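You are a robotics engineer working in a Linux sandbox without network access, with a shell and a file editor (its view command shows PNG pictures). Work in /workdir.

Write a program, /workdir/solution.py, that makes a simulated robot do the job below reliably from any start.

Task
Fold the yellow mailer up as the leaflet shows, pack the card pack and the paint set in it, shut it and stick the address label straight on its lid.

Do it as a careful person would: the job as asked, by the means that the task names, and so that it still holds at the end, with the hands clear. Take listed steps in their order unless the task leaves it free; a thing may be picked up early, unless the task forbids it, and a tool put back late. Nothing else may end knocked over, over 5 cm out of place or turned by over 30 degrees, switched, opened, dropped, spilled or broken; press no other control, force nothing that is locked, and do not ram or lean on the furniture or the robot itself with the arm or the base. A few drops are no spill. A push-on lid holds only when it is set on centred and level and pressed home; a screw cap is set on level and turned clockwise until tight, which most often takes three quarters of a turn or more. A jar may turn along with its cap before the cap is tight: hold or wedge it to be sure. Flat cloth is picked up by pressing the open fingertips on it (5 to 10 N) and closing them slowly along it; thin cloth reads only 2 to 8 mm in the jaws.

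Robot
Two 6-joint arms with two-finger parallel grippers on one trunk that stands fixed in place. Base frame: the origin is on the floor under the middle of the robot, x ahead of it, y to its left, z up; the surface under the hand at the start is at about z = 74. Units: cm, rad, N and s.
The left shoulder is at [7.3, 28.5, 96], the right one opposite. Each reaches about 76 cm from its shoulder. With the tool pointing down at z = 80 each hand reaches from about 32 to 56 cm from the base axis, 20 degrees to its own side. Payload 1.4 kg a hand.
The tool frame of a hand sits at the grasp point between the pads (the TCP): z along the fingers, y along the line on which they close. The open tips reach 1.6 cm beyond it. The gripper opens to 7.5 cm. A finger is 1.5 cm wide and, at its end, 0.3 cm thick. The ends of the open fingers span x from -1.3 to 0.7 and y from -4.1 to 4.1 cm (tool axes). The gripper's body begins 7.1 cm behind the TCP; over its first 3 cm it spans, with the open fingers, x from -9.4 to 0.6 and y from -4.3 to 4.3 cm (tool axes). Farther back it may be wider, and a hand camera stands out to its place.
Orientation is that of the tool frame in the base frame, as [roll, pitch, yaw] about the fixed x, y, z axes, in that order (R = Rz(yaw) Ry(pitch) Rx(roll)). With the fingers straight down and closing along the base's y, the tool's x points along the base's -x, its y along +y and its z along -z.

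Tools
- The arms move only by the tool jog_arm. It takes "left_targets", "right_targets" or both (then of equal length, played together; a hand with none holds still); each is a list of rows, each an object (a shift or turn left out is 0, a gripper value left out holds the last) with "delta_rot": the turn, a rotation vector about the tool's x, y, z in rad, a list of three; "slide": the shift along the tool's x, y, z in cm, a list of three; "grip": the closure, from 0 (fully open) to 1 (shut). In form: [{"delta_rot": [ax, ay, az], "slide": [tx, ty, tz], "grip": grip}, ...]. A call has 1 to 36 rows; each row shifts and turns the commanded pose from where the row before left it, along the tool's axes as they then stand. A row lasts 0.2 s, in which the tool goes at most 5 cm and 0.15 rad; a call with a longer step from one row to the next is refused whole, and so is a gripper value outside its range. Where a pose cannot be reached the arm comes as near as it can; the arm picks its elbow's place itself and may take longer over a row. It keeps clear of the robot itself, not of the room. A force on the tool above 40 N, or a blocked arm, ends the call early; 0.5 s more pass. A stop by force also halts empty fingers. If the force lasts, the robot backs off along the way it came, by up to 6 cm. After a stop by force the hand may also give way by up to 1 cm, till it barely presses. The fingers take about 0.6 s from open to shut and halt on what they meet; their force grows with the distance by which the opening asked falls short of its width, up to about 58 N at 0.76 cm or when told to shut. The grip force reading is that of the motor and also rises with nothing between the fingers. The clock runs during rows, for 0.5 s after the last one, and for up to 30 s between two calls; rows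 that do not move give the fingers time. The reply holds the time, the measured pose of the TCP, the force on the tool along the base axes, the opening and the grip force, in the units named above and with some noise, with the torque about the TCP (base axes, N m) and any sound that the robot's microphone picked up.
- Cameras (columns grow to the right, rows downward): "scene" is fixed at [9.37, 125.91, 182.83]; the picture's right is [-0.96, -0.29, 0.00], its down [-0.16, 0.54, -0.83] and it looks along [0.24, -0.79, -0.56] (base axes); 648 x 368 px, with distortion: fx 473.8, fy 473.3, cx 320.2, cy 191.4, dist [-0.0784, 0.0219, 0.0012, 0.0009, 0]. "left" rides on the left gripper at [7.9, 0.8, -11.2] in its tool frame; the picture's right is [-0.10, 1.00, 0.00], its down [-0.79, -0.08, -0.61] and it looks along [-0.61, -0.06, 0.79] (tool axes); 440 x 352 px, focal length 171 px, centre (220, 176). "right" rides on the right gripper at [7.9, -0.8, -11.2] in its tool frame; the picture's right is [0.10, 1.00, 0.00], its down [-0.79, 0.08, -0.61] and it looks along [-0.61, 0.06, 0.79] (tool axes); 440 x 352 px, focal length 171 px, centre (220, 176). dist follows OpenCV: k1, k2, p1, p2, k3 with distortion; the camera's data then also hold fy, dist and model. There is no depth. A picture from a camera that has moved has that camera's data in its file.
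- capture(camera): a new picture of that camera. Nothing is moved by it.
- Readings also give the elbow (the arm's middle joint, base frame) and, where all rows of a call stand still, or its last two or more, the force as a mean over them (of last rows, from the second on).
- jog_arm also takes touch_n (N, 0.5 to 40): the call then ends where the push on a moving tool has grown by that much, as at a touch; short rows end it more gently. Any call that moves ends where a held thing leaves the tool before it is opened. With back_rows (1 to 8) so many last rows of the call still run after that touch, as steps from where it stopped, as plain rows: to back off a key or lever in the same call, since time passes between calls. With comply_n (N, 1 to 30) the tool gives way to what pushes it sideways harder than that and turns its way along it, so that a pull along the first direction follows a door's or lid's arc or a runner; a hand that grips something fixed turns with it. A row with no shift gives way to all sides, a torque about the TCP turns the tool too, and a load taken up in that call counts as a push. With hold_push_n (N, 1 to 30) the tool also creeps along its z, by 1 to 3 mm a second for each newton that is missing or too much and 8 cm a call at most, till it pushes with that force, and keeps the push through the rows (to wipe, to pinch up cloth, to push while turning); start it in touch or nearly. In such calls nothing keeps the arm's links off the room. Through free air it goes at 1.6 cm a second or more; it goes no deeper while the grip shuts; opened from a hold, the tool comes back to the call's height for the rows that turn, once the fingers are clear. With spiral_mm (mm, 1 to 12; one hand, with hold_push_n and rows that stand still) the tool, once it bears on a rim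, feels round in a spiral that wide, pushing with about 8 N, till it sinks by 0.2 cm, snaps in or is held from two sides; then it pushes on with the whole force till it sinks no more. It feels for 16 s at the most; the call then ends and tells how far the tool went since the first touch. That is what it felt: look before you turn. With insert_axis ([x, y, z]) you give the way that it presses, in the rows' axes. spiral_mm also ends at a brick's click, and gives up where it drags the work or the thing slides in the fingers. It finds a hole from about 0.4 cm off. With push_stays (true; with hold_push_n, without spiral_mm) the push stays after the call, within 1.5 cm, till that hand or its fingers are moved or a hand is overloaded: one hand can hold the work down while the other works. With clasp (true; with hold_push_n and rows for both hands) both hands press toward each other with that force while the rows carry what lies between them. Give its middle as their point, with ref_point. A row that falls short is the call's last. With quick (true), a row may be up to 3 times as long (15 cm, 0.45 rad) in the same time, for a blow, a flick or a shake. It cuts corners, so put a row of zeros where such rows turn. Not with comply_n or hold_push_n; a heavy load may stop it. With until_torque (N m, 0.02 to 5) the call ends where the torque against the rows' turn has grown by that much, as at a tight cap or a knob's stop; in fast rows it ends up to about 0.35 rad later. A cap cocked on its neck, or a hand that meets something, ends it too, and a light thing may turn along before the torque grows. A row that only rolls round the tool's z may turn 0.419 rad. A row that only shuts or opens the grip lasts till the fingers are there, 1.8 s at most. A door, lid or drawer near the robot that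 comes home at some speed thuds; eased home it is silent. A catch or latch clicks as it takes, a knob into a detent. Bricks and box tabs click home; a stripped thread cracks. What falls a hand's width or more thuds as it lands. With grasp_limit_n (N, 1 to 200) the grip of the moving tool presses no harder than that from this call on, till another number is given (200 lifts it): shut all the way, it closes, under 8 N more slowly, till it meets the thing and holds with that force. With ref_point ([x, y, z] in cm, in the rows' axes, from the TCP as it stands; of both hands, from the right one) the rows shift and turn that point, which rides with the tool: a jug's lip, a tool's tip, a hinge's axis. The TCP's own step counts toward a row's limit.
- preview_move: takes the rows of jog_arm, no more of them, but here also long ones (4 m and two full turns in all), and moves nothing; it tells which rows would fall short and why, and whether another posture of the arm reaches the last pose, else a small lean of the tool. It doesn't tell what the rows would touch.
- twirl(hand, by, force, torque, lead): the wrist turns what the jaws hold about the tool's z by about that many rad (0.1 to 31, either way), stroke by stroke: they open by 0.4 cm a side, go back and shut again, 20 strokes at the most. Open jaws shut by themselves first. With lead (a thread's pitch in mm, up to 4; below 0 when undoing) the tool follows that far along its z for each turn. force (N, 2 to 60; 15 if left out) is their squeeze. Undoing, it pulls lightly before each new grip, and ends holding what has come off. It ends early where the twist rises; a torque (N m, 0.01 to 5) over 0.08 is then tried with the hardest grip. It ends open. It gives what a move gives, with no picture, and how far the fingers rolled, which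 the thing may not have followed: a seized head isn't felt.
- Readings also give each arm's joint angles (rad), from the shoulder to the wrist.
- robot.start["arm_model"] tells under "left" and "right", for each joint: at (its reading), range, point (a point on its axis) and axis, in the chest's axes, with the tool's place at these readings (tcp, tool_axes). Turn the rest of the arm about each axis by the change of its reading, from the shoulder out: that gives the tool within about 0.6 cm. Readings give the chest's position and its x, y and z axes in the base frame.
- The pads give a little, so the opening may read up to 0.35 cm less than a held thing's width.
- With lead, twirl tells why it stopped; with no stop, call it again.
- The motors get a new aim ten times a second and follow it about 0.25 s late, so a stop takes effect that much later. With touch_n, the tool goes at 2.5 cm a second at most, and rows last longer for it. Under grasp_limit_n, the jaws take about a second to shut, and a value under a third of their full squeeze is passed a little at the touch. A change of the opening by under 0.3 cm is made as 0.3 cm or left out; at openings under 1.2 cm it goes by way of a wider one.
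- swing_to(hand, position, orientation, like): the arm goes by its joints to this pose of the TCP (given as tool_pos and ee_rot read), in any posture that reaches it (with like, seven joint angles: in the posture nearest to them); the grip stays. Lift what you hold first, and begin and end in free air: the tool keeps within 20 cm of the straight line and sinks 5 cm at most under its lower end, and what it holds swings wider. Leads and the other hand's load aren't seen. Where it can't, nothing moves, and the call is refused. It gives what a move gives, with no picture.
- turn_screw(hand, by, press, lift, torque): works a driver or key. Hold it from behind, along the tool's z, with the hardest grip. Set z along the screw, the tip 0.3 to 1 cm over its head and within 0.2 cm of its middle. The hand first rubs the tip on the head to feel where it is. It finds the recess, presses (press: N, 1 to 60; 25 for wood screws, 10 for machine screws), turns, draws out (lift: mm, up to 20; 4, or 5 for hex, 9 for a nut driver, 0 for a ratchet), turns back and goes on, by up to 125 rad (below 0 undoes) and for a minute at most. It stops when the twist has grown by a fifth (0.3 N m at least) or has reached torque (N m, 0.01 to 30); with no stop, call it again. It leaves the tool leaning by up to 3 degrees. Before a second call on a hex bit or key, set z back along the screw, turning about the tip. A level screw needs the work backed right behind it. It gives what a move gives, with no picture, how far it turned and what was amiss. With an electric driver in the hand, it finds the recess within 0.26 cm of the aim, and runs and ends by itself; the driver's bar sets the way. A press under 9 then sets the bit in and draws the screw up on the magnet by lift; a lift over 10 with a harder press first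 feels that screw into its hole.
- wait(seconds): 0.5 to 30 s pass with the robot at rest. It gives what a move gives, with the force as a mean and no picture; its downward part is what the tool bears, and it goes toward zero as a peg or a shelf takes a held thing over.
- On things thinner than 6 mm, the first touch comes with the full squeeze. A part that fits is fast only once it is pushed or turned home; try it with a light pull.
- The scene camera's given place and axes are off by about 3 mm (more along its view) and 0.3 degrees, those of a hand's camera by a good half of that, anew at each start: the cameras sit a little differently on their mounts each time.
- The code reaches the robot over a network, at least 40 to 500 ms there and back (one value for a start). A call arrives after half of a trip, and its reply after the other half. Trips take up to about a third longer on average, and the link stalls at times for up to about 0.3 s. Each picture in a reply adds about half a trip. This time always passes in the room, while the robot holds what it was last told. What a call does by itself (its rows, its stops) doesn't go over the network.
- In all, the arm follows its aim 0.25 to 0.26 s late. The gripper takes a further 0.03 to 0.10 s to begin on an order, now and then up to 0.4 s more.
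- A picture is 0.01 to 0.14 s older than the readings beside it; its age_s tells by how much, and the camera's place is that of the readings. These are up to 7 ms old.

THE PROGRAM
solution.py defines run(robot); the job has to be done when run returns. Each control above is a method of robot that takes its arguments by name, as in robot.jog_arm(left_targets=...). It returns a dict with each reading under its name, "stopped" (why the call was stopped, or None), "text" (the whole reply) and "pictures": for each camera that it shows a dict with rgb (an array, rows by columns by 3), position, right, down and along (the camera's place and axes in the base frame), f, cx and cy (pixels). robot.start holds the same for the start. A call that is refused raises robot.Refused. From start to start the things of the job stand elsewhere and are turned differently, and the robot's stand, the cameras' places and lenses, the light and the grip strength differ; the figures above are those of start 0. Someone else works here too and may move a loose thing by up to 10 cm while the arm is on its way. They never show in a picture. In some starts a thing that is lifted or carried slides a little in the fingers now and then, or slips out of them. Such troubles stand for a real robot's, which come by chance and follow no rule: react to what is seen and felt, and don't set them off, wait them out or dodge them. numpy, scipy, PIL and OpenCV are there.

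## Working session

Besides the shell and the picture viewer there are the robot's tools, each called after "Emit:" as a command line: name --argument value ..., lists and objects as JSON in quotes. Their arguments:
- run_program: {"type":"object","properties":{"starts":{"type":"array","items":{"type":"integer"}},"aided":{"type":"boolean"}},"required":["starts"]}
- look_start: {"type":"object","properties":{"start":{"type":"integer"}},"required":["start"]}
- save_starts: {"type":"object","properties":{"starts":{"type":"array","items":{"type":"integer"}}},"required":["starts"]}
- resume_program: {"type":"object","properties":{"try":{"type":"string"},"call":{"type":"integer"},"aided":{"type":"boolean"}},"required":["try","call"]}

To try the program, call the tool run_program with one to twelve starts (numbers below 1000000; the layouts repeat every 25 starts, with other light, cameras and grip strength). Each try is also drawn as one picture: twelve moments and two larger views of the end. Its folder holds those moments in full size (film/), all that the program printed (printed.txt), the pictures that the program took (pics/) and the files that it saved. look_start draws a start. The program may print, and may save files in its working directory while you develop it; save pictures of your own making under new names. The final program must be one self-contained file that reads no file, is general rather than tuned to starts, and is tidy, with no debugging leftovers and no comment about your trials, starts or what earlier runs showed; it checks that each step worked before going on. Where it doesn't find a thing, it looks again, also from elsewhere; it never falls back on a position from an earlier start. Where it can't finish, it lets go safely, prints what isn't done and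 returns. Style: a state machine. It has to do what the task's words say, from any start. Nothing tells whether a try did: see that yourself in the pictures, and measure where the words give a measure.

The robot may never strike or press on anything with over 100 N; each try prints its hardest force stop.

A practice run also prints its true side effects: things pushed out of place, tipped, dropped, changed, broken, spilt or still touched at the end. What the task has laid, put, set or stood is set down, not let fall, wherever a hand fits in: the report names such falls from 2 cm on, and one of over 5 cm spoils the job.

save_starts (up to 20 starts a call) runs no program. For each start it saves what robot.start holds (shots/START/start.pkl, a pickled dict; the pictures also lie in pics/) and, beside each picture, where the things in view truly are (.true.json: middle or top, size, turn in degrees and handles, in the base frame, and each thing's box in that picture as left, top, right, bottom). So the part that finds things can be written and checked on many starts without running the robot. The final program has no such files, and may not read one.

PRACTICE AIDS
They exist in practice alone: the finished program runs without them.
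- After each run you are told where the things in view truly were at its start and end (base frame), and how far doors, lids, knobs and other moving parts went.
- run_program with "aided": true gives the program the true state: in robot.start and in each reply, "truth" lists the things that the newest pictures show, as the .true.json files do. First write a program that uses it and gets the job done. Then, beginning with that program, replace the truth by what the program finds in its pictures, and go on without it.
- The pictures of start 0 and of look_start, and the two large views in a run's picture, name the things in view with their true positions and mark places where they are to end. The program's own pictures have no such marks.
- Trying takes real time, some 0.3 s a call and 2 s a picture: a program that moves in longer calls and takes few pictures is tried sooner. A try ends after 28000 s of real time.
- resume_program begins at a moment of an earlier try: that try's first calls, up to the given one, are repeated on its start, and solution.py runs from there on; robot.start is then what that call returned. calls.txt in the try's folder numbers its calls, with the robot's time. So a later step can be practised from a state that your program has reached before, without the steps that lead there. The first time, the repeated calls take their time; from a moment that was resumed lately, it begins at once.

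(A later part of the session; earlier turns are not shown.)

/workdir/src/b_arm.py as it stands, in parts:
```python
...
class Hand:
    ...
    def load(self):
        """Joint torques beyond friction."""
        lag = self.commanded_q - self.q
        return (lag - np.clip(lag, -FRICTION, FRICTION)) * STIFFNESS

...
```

Emit:
run_program --starts '[1,25,28,37,40,42,48]' --aided true

```text
start 1: the program ran to its end; ended at 110 s after 61 calls; force stops 0; side effects: none; picture: runs/068_start1/film.png
truly, at the start (base frame, cm): yellow mailer middle [36.7, 1.4, 74.1], turned -88.0 degrees; card pack middle [44.5, -31.8, 76.0], turned -172.0 degrees; yellow mailer inside top [37.1, 1.4, 74.3], turned -88.0 degrees; paint set middle [45.1, -41.8, 76.0], turned -179.0 degrees; address label middle [42.7, 30.3, 81.5], turned -73.0 degrees; yellow mailer left front ear middle [27.6, 12.8, 74.1], turned to -0.0 degrees (shut 90.0, open 0.0); yellow mailer left outer wall middle [36.4, 13.8, 74.1], turned to -0.0 degrees (shut 90.0, open 0.0); yellow mailer left wall top middle [36.3, 17.2, 74.1], turned to 0.0 degrees (shut 90.0, open 0.0); yellow mailer front wall middle [27.8, 1.2, 74.1], turned to 0.0 degrees (shut 90.0, open 0.0); yellow mailer left inner wall middle [36.2, 20.5, 74.1], turned to 0.0 degrees (shut 90.0, open 0.0); yellow mailer left back ear middle [45.2, 13.3, 74.1], turned to 0.0 degrees (shut 90.0, open 0.0); yellow mailer back wall middle [45.7, 1.7, 74.1], turned to -0.0 degrees (shut 90.0, open 0.0); yellow mailer right inner wall middle [37.2, -17.7, 74.1], turned to 0.0 degrees (shut 90.0, open 0.0); yellow mailer right wall top middle [37.1, -14.3, 74.1], turned to 0.0 degrees (shut 90.0, open 0.0); yellow mailer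 right front ear middle [28.2, -10.4, 74.1], turned to -0.0 degrees (shut 90.0, open 0.0); yellow mailer right outer wall middle [37.1, -11.0, 74.1], turned to -0.0 degrees (shut 90.0, open 0.0)
truly, at the end (base frame, cm): yellow mailer middle [36.7, 1.4, 74.1], turned -88.0 degrees; card pack middle [44.5, -31.8, 76.0], turned -172.0 degrees; yellow mailer inside top [37.1, 1.4, 74.3], turned -88.0 degrees; paint set middle [45.1, -41.8, 76.0], turned -179.0 degrees; address label middle [42.7, 30.3, 81.5], turned -73.0 degrees; label feeder middle [46.3, 31.5, 77.7], turned -73.0 degrees; yellow mailer left inner wall middle [36.2, 20.5, 74.1], turned to 0.0 degrees (shut 90.0, open 0.0); yellow mailer right inner wall middle [37.2, -17.7, 74.1], turned to 0.0 degrees (shut 90.0, open 0.0); small goods board middle [44.8, -36.8, 74.5], turned -176.0 degrees; yellow mailer left wall top middle [36.3, 17.2, 74.1], turned to 0.0 degrees (shut 90.0, open 0.0); yellow mailer right wall top middle [37.1, -14.3, 74.1], turned to 0.0 degrees (shut 90.0, open 0.0); yellow mailer left outer wall middle [36.4, 13.8, 74.1], turned to -0.0 degrees (shut 90.0, open 0.0); yellow mailer left front ear middle [27.6, 12.8, 74.1], turned to -0.0 degrees (shut 90.0, open 0.0); yellow mailer right front ear middle [28.2, -10.4, 74.1], turned to -0.0 degrees (shut 90.0, open 0.0); yellow mailer right outer wall middle [37.1, -11.0, 74.1], turned to -0.0 degrees (shut 90.0, open 0.0); folded painting t-shirt middle [42.0, 51.5, 77.1], turned -89.0 degrees
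truly, parts that move: yellow mailer left front ear turns from 90 (shut) to 0 (open) degrees: -0 at the start, -0 to -0 on the way, -0 at the end; yellow mailer left outer wall turns from 90 (shut) to 0 (open) degrees: -0 at the start, -0 to -0 on the way, -0 at the end; yellow mailer left wall top turns from 90 (shut) to 0 (open) degrees: 0 at the start, 0 to 0 on the way, 0 at the end; yellow mailer front wall turns from 90 (shut) to 0 (open) degrees: 0 at the start, 0 to 0 on the way, 0 at the end; yellow mailer left inner wall turns from 90 (shut) to 0 (open) degrees: 0 at the start, 0 to 0 on the way, 0 at the end; yellow mailer left back ear turns from 90 (shut) to 0 (open) degrees: 0 at the start, 0 to 0 on the way, 0 at the end; yellow mailer back wall turns from 90 (shut) to 0 (open) degrees: -0 at the start, -0 to -0 on the way, -0 at the end; yellow mailer right inner wall turns from 90 (shut) to 0 (open) degrees: 0 at the start, 0 to 0 on the way, 0 at the end

start 25: the program ran to its end; ended at 121 s after 60 calls; force stops 0; side effects: none; picture: runs/068_start25/film.png
truly, at the start (base frame, cm): yellow mailer middle [45.9, -10.2, 74.1], turned -168.0 degrees; card pack middle [36.8, -51.2, 76.0], turned -77.0 degrees; yellow mailer inside top [46.0, -10.5, 74.3], turned -168.0 degrees; paint set middle [46.7, -49.7, 76.0], turned -84.0 degrees; address label middle [38.2, 21.8, 81.5], turned -115.0 degrees; yellow mailer right front ear middle [32.7, -4.0, 74.1], turned to -0.0 degrees (shut 90.0, open 0.0); yellow mailer right back ear middle [36.4, -21.2, 74.1], turned to 0.0 degrees (shut 90.0, open 0.0); yellow mailer right lid wing middle [39.5, -29.8, 74.1], turned to 0.0 degrees (shut 90.0, open 0.0); yellow mailer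 right inner wall middle [27.2, -14.2, 74.1], turned to -0.0 degrees (shut 90.0, open 0.0); yellow mailer right wall top middle [30.5, -13.5, 74.1], turned to -0.0 degrees (shut 90.0, open 0.0); yellow mailer right outer wall middle [33.8, -12.8, 74.1], turned to -0.0 degrees (shut 90.0, open 0.0); yellow mailer front wall middle [44.1, -1.4, 74.1], turned to 0.0 degrees (shut 90.0, open 0.0); yellow mailer back wall middle [47.8, -18.9, 74.1], turned to -0.0 degrees (shut 90.0, open 0.0); yellow mailer lid middle [49.7, -27.5, 74.1], turned to -0.0 degrees (shut 90.0, open 0.0); label feeder middle [41.6, 20.1, 77.7], turned -115.0 degrees; yellow mailer tuck flap middle [51.5, -35.7, 74.1], turned to -0.0 degrees (shut 90.0, open 0.0)
truly, at the end (base frame, cm): yellow mailer middle [45.9, -10.2, 74.1], turned -168.0 degrees; card pack middle [36.8, -51.2, 76.0], turned -77.0 degrees; yellow mailer inside top [46.0, -10.5, 74.3], turned -168.0 degrees; paint set middle [46.7, -49.7, 76.0], turned -84.0 degrees; address label middle [38.2, 21.8, 81.5], turned -115.0 degrees; yellow mailer right lid wing middle [39.5, -29.8, 74.1], turned to 0.0 degrees (shut 90.0, open 0.0); label feeder middle [41.6, 20.1, 77.7], turned -115.0 degrees; yellow mailer right back ear middle [36.4, -21.2, 74.1], turned to 0.0 degrees (shut 90.0, open 0.0); yellow mailer right inner wall middle [27.2, -14.2, 74.1], turned to -0.0 degrees (shut 90.0, open 0.0); yellow mailer right wall top middle [30.5, -13.5, 74.1], turned to -0.0 degrees (shut 90.0, open 0.0); folded painting t-shirt middle [47.0, 41.5, 77.1], turned -89.0 degrees; yellow mailer right outer wall middle [33.8, -12.8, 74.1], turned to -0.0 degrees (shut 90.0, open 0.0); yellow mailer lid middle [49.7, -27.5, 74.1], turned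 to -0.0 degrees (shut 90.0, open 0.0); folded painting t-shirt middle [48.0, 41.9, 75.0], turned -91.0 degrees; yellow mailer back wall middle [47.8, -18.9, 74.1], turned to -0.0 degrees (shut 90.0, open 0.0); yellow mailer tuck flap middle [51.5, -35.7, 74.1], turned to -0.0 degrees (shut 90.0, open 0.0)
truly, parts that move: yellow mailer right front ear turns from 90 (shut) to 0 (open) degrees: -0 at the start, -0 to -0 on the way, -0 at the end; yellow mailer right back ear turns from 90 (shut) to 0 (open) degrees: 0 at the start, 0 to 0 on the way, 0 at the end; yellow mailer right lid wing turns from 90 (shut) to 0 (open) degrees: 0 at the start, 0 to 0 on the way, 0 at the end; yellow mailer right inner wall turns from 90 (shut) to 0 (open) degrees: -0 at the start, -0 to -0 on the way, -0 at the end; yellow mailer right wall top turns from 90 (shut) to 0 (open) degrees: -0 at the start, -0 to -0 on the way, -0 at the end; yellow mailer right outer wall turns from 90 (shut) to 0 (open) degrees: -0 at the start, -0 to -0 on the way, -0 at the end; yellow mailer front wall turns from 90 (shut) to 0 (open) degrees: 0 at the start, 0 to 0 on the way, 0 at the end; yellow mailer back wall turns from 90 (shut) to 0 (open) degrees: -0 at the start, -0 to -0 on the way, -0 at the end

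start 28: the program ran to its end; ended at 116 s after 60 calls; force stops 0; side effects: none; picture: runs/068_start28/film.png
truly, at the start (base frame, cm): yellow mailer middle [36.5, -7.1, 74.1], turned -32.0 degrees; card pack middle [33.6, -36.0, 76.0], turned -171.0 degrees; yellow mailer inside top [36.7, -6.8, 74.3], turned -32.0 degrees; paint set middle [34.4, -45.9, 76.0], turned -178.0 degrees; address label middle [35.0, 31.7, 81.5], turned -122.0 degrees; yellow mailer left outer wall middle [26.0, -0.6, 74.1], turned to -0.0 degrees (shut 90.0, open 0.0); yellow mailer left wall top middle [23.1, 1.2, 74.1], turned to 0.0 degrees (shut 90.0, open 0.0); yellow mailer left back ear middle [31.3, 6.5, 74.1], turned to 0.0 degrees (shut 90.0, open 0.0); yellow mailer left inner wall middle [20.2, 2.9, 74.1], turned to 0.0 degrees (shut 90.0, open 0.0); small goods board middle [34.0, -41.0, 74.5], turned -175.0 degrees; yellow mailer left front ear middle [22.0, -8.5, 74.1], turned to -0.0 degrees (shut 90.0, open 0.0); yellow mailer back wall middle [41.2, 0.5, 74.1], turned to -0.0 degrees (shut 90.0, open 0.0); yellow mailer right front ear middle [41.8, -20.7, 74.1], turned to -0.0 degrees (shut 90.0, open 0.0); yellow mailer left lid wing middle [37.0, 13.6, 74.1], turned to 0.0 degrees (shut 90.0, open 0.0); yellow mailer front wall middle [31.8, -14.7, 74.1], turned to 0.0 degrees (shut 90.0, open 0.0); yellow mailer lid middle [45.8, 8.0, 74.1], turned to -0.0 degrees (shut 90.0, open 0.0)
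truly, at the end (base frame, cm): yellow mailer middle [36.5, -7.1, 74.1], turned -32.0 degrees; card pack middle [33.6, -36.0, 76.0], turned -171.0 degrees; yellow mailer inside top [36.7, -6.8, 74.3], turned -32.0 degrees; paint set middle [34.4, -45.9, 76.0], turned -178.0 degrees; address label middle [35.0, 31.7, 81.5], turned -122.0 degrees; label feeder middle [38.2, 29.6, 77.7], turned -122.0 degrees; small goods board middle [34.0, -41.0, 74.5], turned -175.0 degrees; yellow mailer right front ear middle [41.8, -20.7, 74.1], turned to -0.0 degrees (shut 90.0, open 0.0); yellow mailer front wall middle [31.8, -14.7, 74.1], turned to 0.0 degrees (shut 90.0, open 0.0); yellow mailer left lid wing middle [37.0, 13.6, 74.1], turned to 0.0 degrees (shut 90.0, open 0.0); folded painting t-shirt middle [37.0, 51.5, 77.1], turned -89.0 degrees; folded painting t-shirt middle [38.0, 51.9, 75.0], turned -91.0 degrees; yellow mailer right outer wall middle [47.1, -13.6, 74.1], turned to -0.0 degrees (shut 90.0, open 0.0); yellow mailer left front ear middle [22.0, -8.5, 74.1], turned to -0.0 degrees (shut 90.0, open 0.0); yellow mailer left back ear middle [31.3, 6.5, 74.1], turned to 0.0 degrees (shut 90.0, open 0.0); yellow mailer right wall top middle [49.9, -15.4, 74.1], turned to 0.0 degrees (shut 90.0, open 0.0)
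truly, parts that move: yellow mailer left outer wall turns from 90 (shut) to 0 (open) degrees: -0 at the start, -0 to -0 on the way, -0 at the end; yellow mailer left wall top turns from 90 (shut) to 0 (open) degrees: 0 at the start, 0 to 0 on the way, 0 at the end; yellow mailer left back ear turns from 90 (shut) to 0 (open) degrees: 0 at the start, 0 to 0 on the way, 0 at the end; yellow mailer left inner wall turns from 90 (shut) to 0 (open) degrees: 0 at the start, 0 to 0 on the way, 0 at the end; yellow mailer left front ear turns from 90 (shut) to 0 (open) degrees: -0 at the start, -0 to -0 on the way, -0 at the end; yellow mailer back wall turns from 90 (shut) to 0 (open) degrees: -0 at the start, -0 to -0 on the way, -0 at the end; yellow mailer right front ear turns from 90 (shut) to 0 (open) degrees: -0 at the start, -0 to -0 on the way, -0 at the end; yellow mailer left lid wing turns from 90 (shut) to 0 (open) degrees: 0 at the start, 0 to 0 on the way, 0 at the end

start 37: the program ran to its end; ended at 109 s after 61 calls; force stops 0; side effects: none; picture: runs/068_start37/film.png
truly, at the start (base frame, cm): yellow mailer middle [39.2, -0.8, 74.1], turned 43.0 degrees; card pack middle [31.4, -26.7, 76.0], turned -84.0 degrees; yellow mailer inside top [38.9, -0.5, 74.3], turned 43.0 degrees; paint set middle [41.4, -26.5, 76.0], turned -91.0 degrees; address label middle [36.7, 33.0, 81.5], turned -76.0 degrees; yellow mailer left wall top middle [27.7, -11.6, 74.1], turned to 0.0 degrees (shut 90.0, open 0.0); yellow mailer left outer wall middle [30.2, -9.3, 74.1], turned to -0.0 degrees (shut 90.0, open 0.0); yellow mailer lid middle [27.0, 12.1, 74.1], turned to -0.0 degrees (shut 90.0, open 0.0); yellow mailer left inner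 wall middle [25.3, -13.9, 74.1], turned to 0.0 degrees (shut 90.0, open 0.0); yellow mailer back wall middle [33.0, 5.7, 74.1], turned to -0.0 degrees (shut 90.0, open 0.0); yellow mailer left front ear middle [36.8, -15.2, 74.1], turned to -0.0 degrees (shut 90.0, open 0.0); yellow mailer right lid wing middle [34.6, 19.3, 74.1], turned to 0.0 degrees (shut 90.0, open 0.0); yellow mailer right back ear middle [41.6, 13.5, 74.1], turned to 0.0 degrees (shut 90.0, open 0.0); yellow mailer left back ear middle [24.7, -2.4, 74.1], turned to 0.0 degrees (shut 90.0, open 0.0); yellow mailer tuck flap middle [21.3, 18.2, 74.1], turned to -0.0 degrees (shut 90.0, open 0.0); yellow mailer left lid wing middle [19.3, 5.0, 74.1], turned to 0.0 degrees (shut 90.0, open 0.0)
truly, at the end (base frame, cm): yellow mailer middle [39.2, -0.8, 74.1], turned 43.0 degrees; card pack middle [31.4, -26.7, 76.0], turned -84.0 degrees; yellow mailer inside top [38.9, -0.5, 74.3], turned 43.0 degrees; paint set middle [41.4, -26.5, 76.0], turned -91.0 degrees; address label middle [36.7, 33.0, 81.5], turned -76.0 degrees; label feeder middle [40.3, 34.0, 77.7], turned -76.0 degrees; small goods board middle [36.4, -26.6, 74.5], turned -88.0 degrees; yellow mailer right lid wing middle [34.6, 19.3, 74.1], turned to 0.0 degrees (shut 90.0, open 0.0); yellow mailer tuck flap middle [21.3, 18.2, 74.1], turned to -0.0 degrees (shut 90.0, open 0.0); yellow mailer left front ear middle [36.8, -15.2, 74.1], turned to -0.0 degrees (shut 90.0, open 0.0); yellow mailer left inner wall middle [25.3, -13.9, 74.1], turned to 0.0 degrees (shut 90.0, open 0.0); yellow mailer lid middle [27.0, 12.1, 74.1], turned to -0.0 degrees (shut 90.0, open 0.0); yellow mailer left wall top middle [27.7, -11.6, 74.1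], turned to 0.0 degrees (shut 90.0, open 0.0); yellow mailer right back ear middle [41.6, 13.5, 74.1], turned to 0.0 degrees (shut 90.0, open 0.0); yellow mailer left outer wall middle [30.2, -9.3, 74.1], turned to -0.0 degrees (shut 90.0, open 0.0); yellow mailer back wall middle [33.0, 5.7, 74.1], turned to -0.0 degrees (shut 90.0, open 0.0)
truly, parts that move: yellow mailer left wall top turns from 90 (shut) to 0 (open) degrees: 0 at the start, 0 to 0 on the way, 0 at the end; yellow mailer left outer wall turns from 90 (shut) to 0 (open) degrees: -0 at the start, -0 to -0 on the way, -0 at the end; yellow mailer lid turns from 90 (shut) to 0 (open) degrees: -0 at the start, -0 to -0 on the way, -0 at the end; yellow mailer left inner wall turns from 90 (shut) to 0 (open) degrees: 0 at the start, 0 to 0 on the way, 0 at the end; yellow mailer back wall turns from 90 (shut) to 0 (open) degrees: -0 at the start, -0 to -0 on the way, -0 at the end; yellow mailer left front ear turns from 90 (shut) to 0 (open) degrees: -0 at the start, -0 to -0 on the way, -0 at the end; yellow mailer right lid wing turns from 90 (shut) to 0 (open) degrees: 0 at the start, 0 to 0 on the way, 0 at the end; yellow mailer right back ear turns from 90 (shut) to 0 (open) degrees: 0 at the start, 0 to 0 on the way, 0 at the end

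start 40: the program ran to its end; ended at 119 s after 62 calls; force stops 0; side effects: none; picture: runs/068_start40/film.png
truly, at the start (base frame, cm): yellow mailer middle [34.0, -2.0, 74.1], turned -80.0 degrees; card pack middle [29.1, -30.9, 76.0], turned -131.0 degrees; yellow mailer inside top [34.3, -1.9, 74.3], turned -80.0 degrees; paint set middle [36.2, -38.0, 76.0], turned -138.0 degrees; address label middle [27.8, 33.2, 81.5], turned -65.0 degrees; yellow mailer left front ear middle [23.2, 7.8, 74.1], turned to -0.0 degrees (shut 90.0, open 0.0); yellow mailer right inner wall middle [37.4, -20.8, 74.1], turned to 0.0 degrees (shut 90.0, open 0.0); yellow mailer left outer wall middle [31.7, 10.2, 74.1], turned to -0.0 degrees (shut 90.0, open 0.0); yellow mailer right wall top middle [36.8, -17.5, 74.1], turned to 0.0 degrees (shut 90.0, open 0.0); yellow mailer left wall top middle [31.1, 13.5, 74.1], turned to 0.0 degrees (shut 90.0, open 0.0); small goods board middle [32.7, -34.4, 74.5], turned -135.0 degrees; yellow mailer front wall middle [25.2, -3.6, 74.1], turned to 0.0 degrees (shut 90.0, open 0.0); yellow mailer right outer wall middle [36.2, -14.2, 74.1], turned to -0.0 degrees (shut 90.0, open 0.0); yellow mailer left inner wall middle [30.5, 16.8, 74.1], turned to 0.0 degrees (shut 90.0, open 0.0); yellow mailer right front ear middle [27.4, -15.0, 74.1], turned to -0.0 degrees (shut 90.0, open 0.0); yellow mailer left back ear middle [40.5, 11.0, 74.1], turned to 0.0 degrees (shut 90.0, open 0.0)
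truly, at the end (base frame, cm): yellow mailer middle [34.0, -2.0, 74.1], turned -80.0 degrees; card pack middle [29.1, -30.9, 76.0], turned -131.0 degrees; yellow mailer inside top [34.3, -1.9, 74.3], turned -80.0 degrees; paint set middle [36.2, -38.0, 76.0], turned -138.0 degrees; address label middle [27.8, 33.2, 81.5], turned -65.0 degrees; label feeder middle [31.2, 34.8, 77.7], turned -65.0 degrees; small goods board middle [32.7, -34.4, 74.5], turned -135.0 degrees; yellow mailer right inner wall middle [37.4, -20.8, 74.1], turned to 0.0 degrees (shut 90.0, open 0.0); yellow mailer left inner wall middle [30.5, 16.8, 74.1], turned to 0.0 degrees (shut 90.0, open 0.0); yellow mailer right wall top middle [36.8, -17.5, 74.1], turned to 0.0 degrees (shut 90.0, open 0.0); yellow mailer right front ear middle [27.4, -15.0, 74.1], turned to -0.0 degrees (shut 90.0, open 0.0); yellow mailer right outer wall middle [36.2, -14.2, 74.1], turned to -0.0 degrees (shut 90.0, open 0.0); yellow mailer left wall top middle [31.1, 13.5, 74.1], turned to 0.0 degrees (shut 90.0, open 0.0); yellow mailer left outer wall middle [31.7, 10.2, 74.1], turned to -0.0 degrees (shut 90.0, open 0.0); yellow mailer left back ear middle [40.5, 11.0, 74.1], turned to 0.0 degrees (shut 90.0, open 0.0); yellow mailer right back ear middle [44.7, -11.8, 74.1], turned to 0.0 degrees (shut 90.0, open 0.0)
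truly, parts that move: yellow mailer left front ear turns from 90 (shut) to 0 (open) degrees: -0 at the start, -0 to -0 on the way, -0 at the end; yellow mailer right inner wall turns from 90 (shut) to 0 (open) degrees: 0 at the start, 0 to 0 on the way, 0 at the end; yellow mailer left outer wall turns from 90 (shut) to 0 (open) degrees: -0 at the start, -0 to -0 on the way, -0 at the end; yellow mailer right wall top turns from 90 (shut) to 0 (open) degrees: 0 at the start, 0 to 0 on the way, 0 at the end; yellow mailer left wall top turns from 90 (shut) to 0 (open) degrees: 0 at the start, 0 to 0 on the way, 0 at the end; yellow mailer front wall turns from 90 (shut) to 0 (open) degrees: 0 at the start, 0 to 0 on the way, 0 at the end; yellow mailer right outer wall turns from 90 (shut) to 0 (open) degrees: -0 at the start, -0 to -0 on the way, -0 at the end; yellow mailer left inner wall turns from 90 (shut) to 0 (open) degrees: 0 at the start, 0 to 0 on the way, 0 at the end

start 42: the program ran to its end; ended at 132 s after 61 calls; force stops 0; side effects: none; picture: runs/068_start42/film.png
truly, at the start (base frame, cm): yellow mailer middle [39.6, 10.6, 74.1], turned -81.0 degrees; card pack middle [58.6, -23.1, 76.0], turned 96.0 degrees; yellow mailer inside top [40.0, 10.7, 74.3], turned -81.0 degrees; paint set middle [48.6, -23.3, 76.0], turned 89.0 degrees; address label middle [41.4, 42.8, 81.5], turned -98.0 degrees; yellow mailer left outer wall middle [37.8, 22.9, 74.1], turned to -0.0 degrees (shut 90.0, open 0.0); yellow mailer left front ear middle [29.2, 20.8, 74.1], turned to -0.0 degrees (shut 90.0, open 0.0); yellow mailer left wall top middle [37.3, 26.2, 74.1], turned to 0.0 degrees (shut 90.0, open 0.0); yellow mailer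 left inner wall middle [36.8, 29.5, 74.1], turned to 0.0 degrees (shut 90.0, open 0.0); yellow mailer front wall middle [30.8, 9.3, 74.1], turned to 0.0 degrees (shut 90.0, open 0.0); yellow mailer left back ear middle [46.6, 23.4, 74.1], turned to 0.0 degrees (shut 90.0, open 0.0); yellow mailer back wall middle [48.5, 12.0, 74.1], turned to -0.0 degrees (shut 90.0, open 0.0); yellow mailer right front ear middle [32.6, -2.2, 74.1], turned to -0.0 degrees (shut 90.0, open 0.0); yellow mailer left lid wing middle [55.7, 23.6, 74.1], turned to 0.0 degrees (shut 90.0, open 0.0); yellow mailer right outer wall middle [41.5, -1.6, 74.1], turned to -0.0 degrees (shut 90.0, open 0.0); yellow mailer right wall top middle [42.0, -5.0, 74.1], turned to 0.0 degrees (shut 90.0, open 0.0)
truly, at the end (base frame, cm): yellow mailer middle [39.6, 10.6, 74.1], turned -81.0 degrees; card pack middle [58.6, -23.1, 76.0], turned 96.0 degrees; yellow mailer inside top [40.0, 10.7, 74.3], turned -81.0 degrees; paint set middle [48.6, -23.3, 76.0], turned 89.0 degrees; address label middle [41.4, 42.8, 81.5], turned -98.0 degrees; yellow mailer left inner wall middle [36.8, 29.5, 74.1], turned to 0.0 degrees (shut 90.0, open 0.0); yellow mailer left wall top middle [37.3, 26.2, 74.1], turned to 0.0 degrees (shut 90.0, open 0.0); yellow mailer left front ear middle [29.2, 20.8, 74.1], turned to -0.0 degrees (shut 90.0, open 0.0); yellow mailer left outer wall middle [37.8, 22.9, 74.1], turned to -0.0 degrees (shut 90.0, open 0.0); label feeder middle [45.1, 42.3, 77.7], turned -98.0 degrees; yellow mailer left back ear middle [46.6, 23.4, 74.1], turned to 0.0 degrees (shut 90.0, open 0.0); yellow mailer front wall middle [30.8, 9.3, 74.1], turned to 0.0 degrees (shut 90.0, open 0.0);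 small goods board middle [53.6, -23.2, 74.5], turned 92.0 degrees; yellow mailer right inner wall middle [42.4, -8.3, 74.1], turned to 0.0 degrees (shut 90.0, open 0.0); yellow mailer back wall middle [48.5, 12.0, 74.1], turned to -0.0 degrees (shut 90.0, open 0.0); yellow mailer left lid wing middle [55.7, 23.6, 74.1], turned to 0.0 degrees (shut 90.0, open 0.0)
truly, parts that move: yellow mailer left outer wall turns from 90 (shut) to 0 (open) degrees: -0 at the start, -0 to -0 on the way, -0 at the end; yellow mailer left front ear turns from 90 (shut) to 0 (open) degrees: -0 at the start, -0 to -0 on the way, -0 at the end; yellow mailer left wall top turns from 90 (shut) to 0 (open) degrees: 0 at the start, 0 to 0 on the way, 0 at the end; yellow mailer left inner wall turns from 90 (shut) to 0 (open) degrees: 0 at the start, 0 to 0 on the way, 0 at the end; yellow mailer front wall turns from 90 (shut) to 0 (open) degrees: 0 at the start, 0 to 0 on the way, 0 at the end; yellow mailer left back ear turns from 90 (shut) to 0 (open) degrees: 0 at the start, 0 to 0 on the way, 0 at the end; yellow mailer back wall turns from 90 (shut) to 0 (open) degrees: -0 at the start, -0 to -0 on the way, -0 at the end; yellow mailer right front ear turns from 90 (shut) to 0 (open) degrees: -0 at the start, -0 to -0 on the way, -0 at the end

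start 48: the program ran to its end; ended at 116 s after 61 calls; force stops 0; side effects: none; picture: runs/068_start48/film.png
truly, at the start (base frame, cm): yellow mailer middle [27.9, -4.4, 74.1], turned -97.0 degrees; card pack middle [35.9, -39.3, 76.0], turned 155.0 degrees; yellow mailer inside top [28.3, -4.4, 74.3], turned -97.0 degrees; paint set middle [31.0, -48.1, 76.0], turned 148.0 degrees; address label middle [41.7, 22.4, 81.5], turned -59.0 degrees; yellow mailer front wall middle [19.0, -3.3, 74.1], turned to -0.0 degrees (shut 90.0, open 0.0); yellow mailer left outer wall middle [29.3, 7.9, 74.1], turned to -0.0 degrees (shut 90.0, open 0.0); yellow mailer back wall middle [36.8, -5.5, 74.1], turned to -0.0 degrees (shut 90.0, open 0.0); yellow mailer left front ear middle [20.5, 8.2, 74.1], turned to -0.0 degrees (shut 90.0, open 0.0); yellow mailer left wall top middle [29.7, 11.3, 74.1], turned to 0.0 degrees (shut 90.0, open 0.0); yellow mailer left back ear middle [38.0, 6.1, 74.1], turned to 0.0 degrees (shut 90.0, open 0.0); yellow mailer right outer wall middle [26.4, -16.7, 74.1], turned to -0.0 degrees (shut 90.0, open 0.0); yellow mailer right front ear middle [17.7, -14.9, 74.1], turned to -0.0 degrees (shut 90.0, open 0.0); yellow mailer left inner wall middle [30.1, 14.6, 74.1], turned to 0.0 degrees (shut 90.0, open 0.0); yellow mailer right back ear middle [35.2, -17.0, 74.1], turned to 0.0 degrees (shut 90.0, open 0.0); yellow mailer right wall top middle [26.0, -20.1, 74.1], turned to 0.0 degrees (shut 90.0, open 0.0)
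truly, at the end (base frame, cm): yellow mailer middle [27.9, -4.4, 74.1], turned -97.0 degrees; card pack middle [35.9, -39.3, 76.0], turned 155.0 degrees; yellow mailer inside top [28.3, -4.4, 74.3], turned -97.0 degrees; paint set middle [31.0, -48.1, 76.0], turned 148.0 degrees; address label middle [41.7, 22.4, 81.5], turned -59.0 degrees; yellow mailer right inner wall middle [25.6, -23.4, 74.1], turned to 0.0 degrees (shut 90.0, open 0.0); label feeder middle [45.0, 24.4, 77.7], turned -59.0 degrees; yellow mailer right wall top middle [26.0, -20.1, 74.1], turned to 0.0 degrees (shut 90.0, open 0.0); small goods board middle [33.5, -43.7, 74.5], turned 151.0 degrees; yellow mailer right back ear middle [35.2, -17.0, 74.1], turned to 0.0 degrees (shut 90.0, open 0.0); yellow mailer right outer wall middle [26.4, -16.7, 74.1], turned to -0.0 degrees (shut 90.0, open 0.0); folded painting t-shirt middle [37.0, 46.5, 77.1], turned -89.0 degrees; yellow mailer left inner wall middle [30.1, 14.6, 74.1], turned to 0.0 degrees (shut 90.0, open 0.0); folded painting t-shirt middle [38.0, 47.0, 75.0], turned -91.0 degrees; yellow mailer right lid wing middle [44.3, -16.9, 74.1], turned to 0.0 degrees (shut 90.0, open 0.0); yellow mailer left wall top middle [29.7, 11.3, 74.1], turned to 0.0 degrees (shut 90.0, open 0.0)
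truly, parts that move: yellow mailer front wall turns from 90 (shut) to 0 (open) degrees: -0 at the start, -0 to -0 on the way, -0 at the end; yellow mailer left outer wall turns from 90 (shut) to 0 (open) degrees: -0 at the start, -0 to -0 on the way, -0 at the end; yellow mailer back wall turns from 90 (shut) to 0 (open) degrees: -0 at the start, -0 to -0 on the way, -0 at the end; yellow mailer left front ear turns from 90 (shut) to 0 (open) degrees: -0 at the start, -0 to -0 on the way, -0 at the end; yellow mailer left wall top turns from 90 (shut) to 0 (open) degrees: 0 at the start, 0 to 0 on the way, 0 at the end; yellow mailer left back ear turns from 90 (shut) to 0 (open) degrees: 0 at the start, 0 to 0 on the way, 0 at the end; yellow mailer right outer wall turns from 90 (shut) to 0 (open) degrees: -0 at the start, -0 to -0 on the way, -0 at the end; yellow mailer right front ear turns from 90 (shut) to 0 (open) degrees: -0 at the start, -0 to -0 on the way, -0 at the end
```

```bash
cd /workdir; python3 - <<'EOF'
import pickle,glob,cv2,numpy as np
rows=[]
for st in (25,28,37,40,42,48):
    F=sorted(glob.glob('runs/068_start%d/shot_*.pkl'%st)); D=[pickle.load(open(f,'rb')) for f in F]
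    sc=cv2.resize(D[0]['pic']['rgb'],(495,281)); H=[cv2.resize(D[i]['pic']['rgb'][::-1,::-1],(351,281)) for i in (1,13,15,27)]
    rows.append(np.hstack([sc]+H))
cv2.imwrite('v/a.png',np.vstack(rows)[:,:,::-1])
EOF
```

```text
(no output)
```

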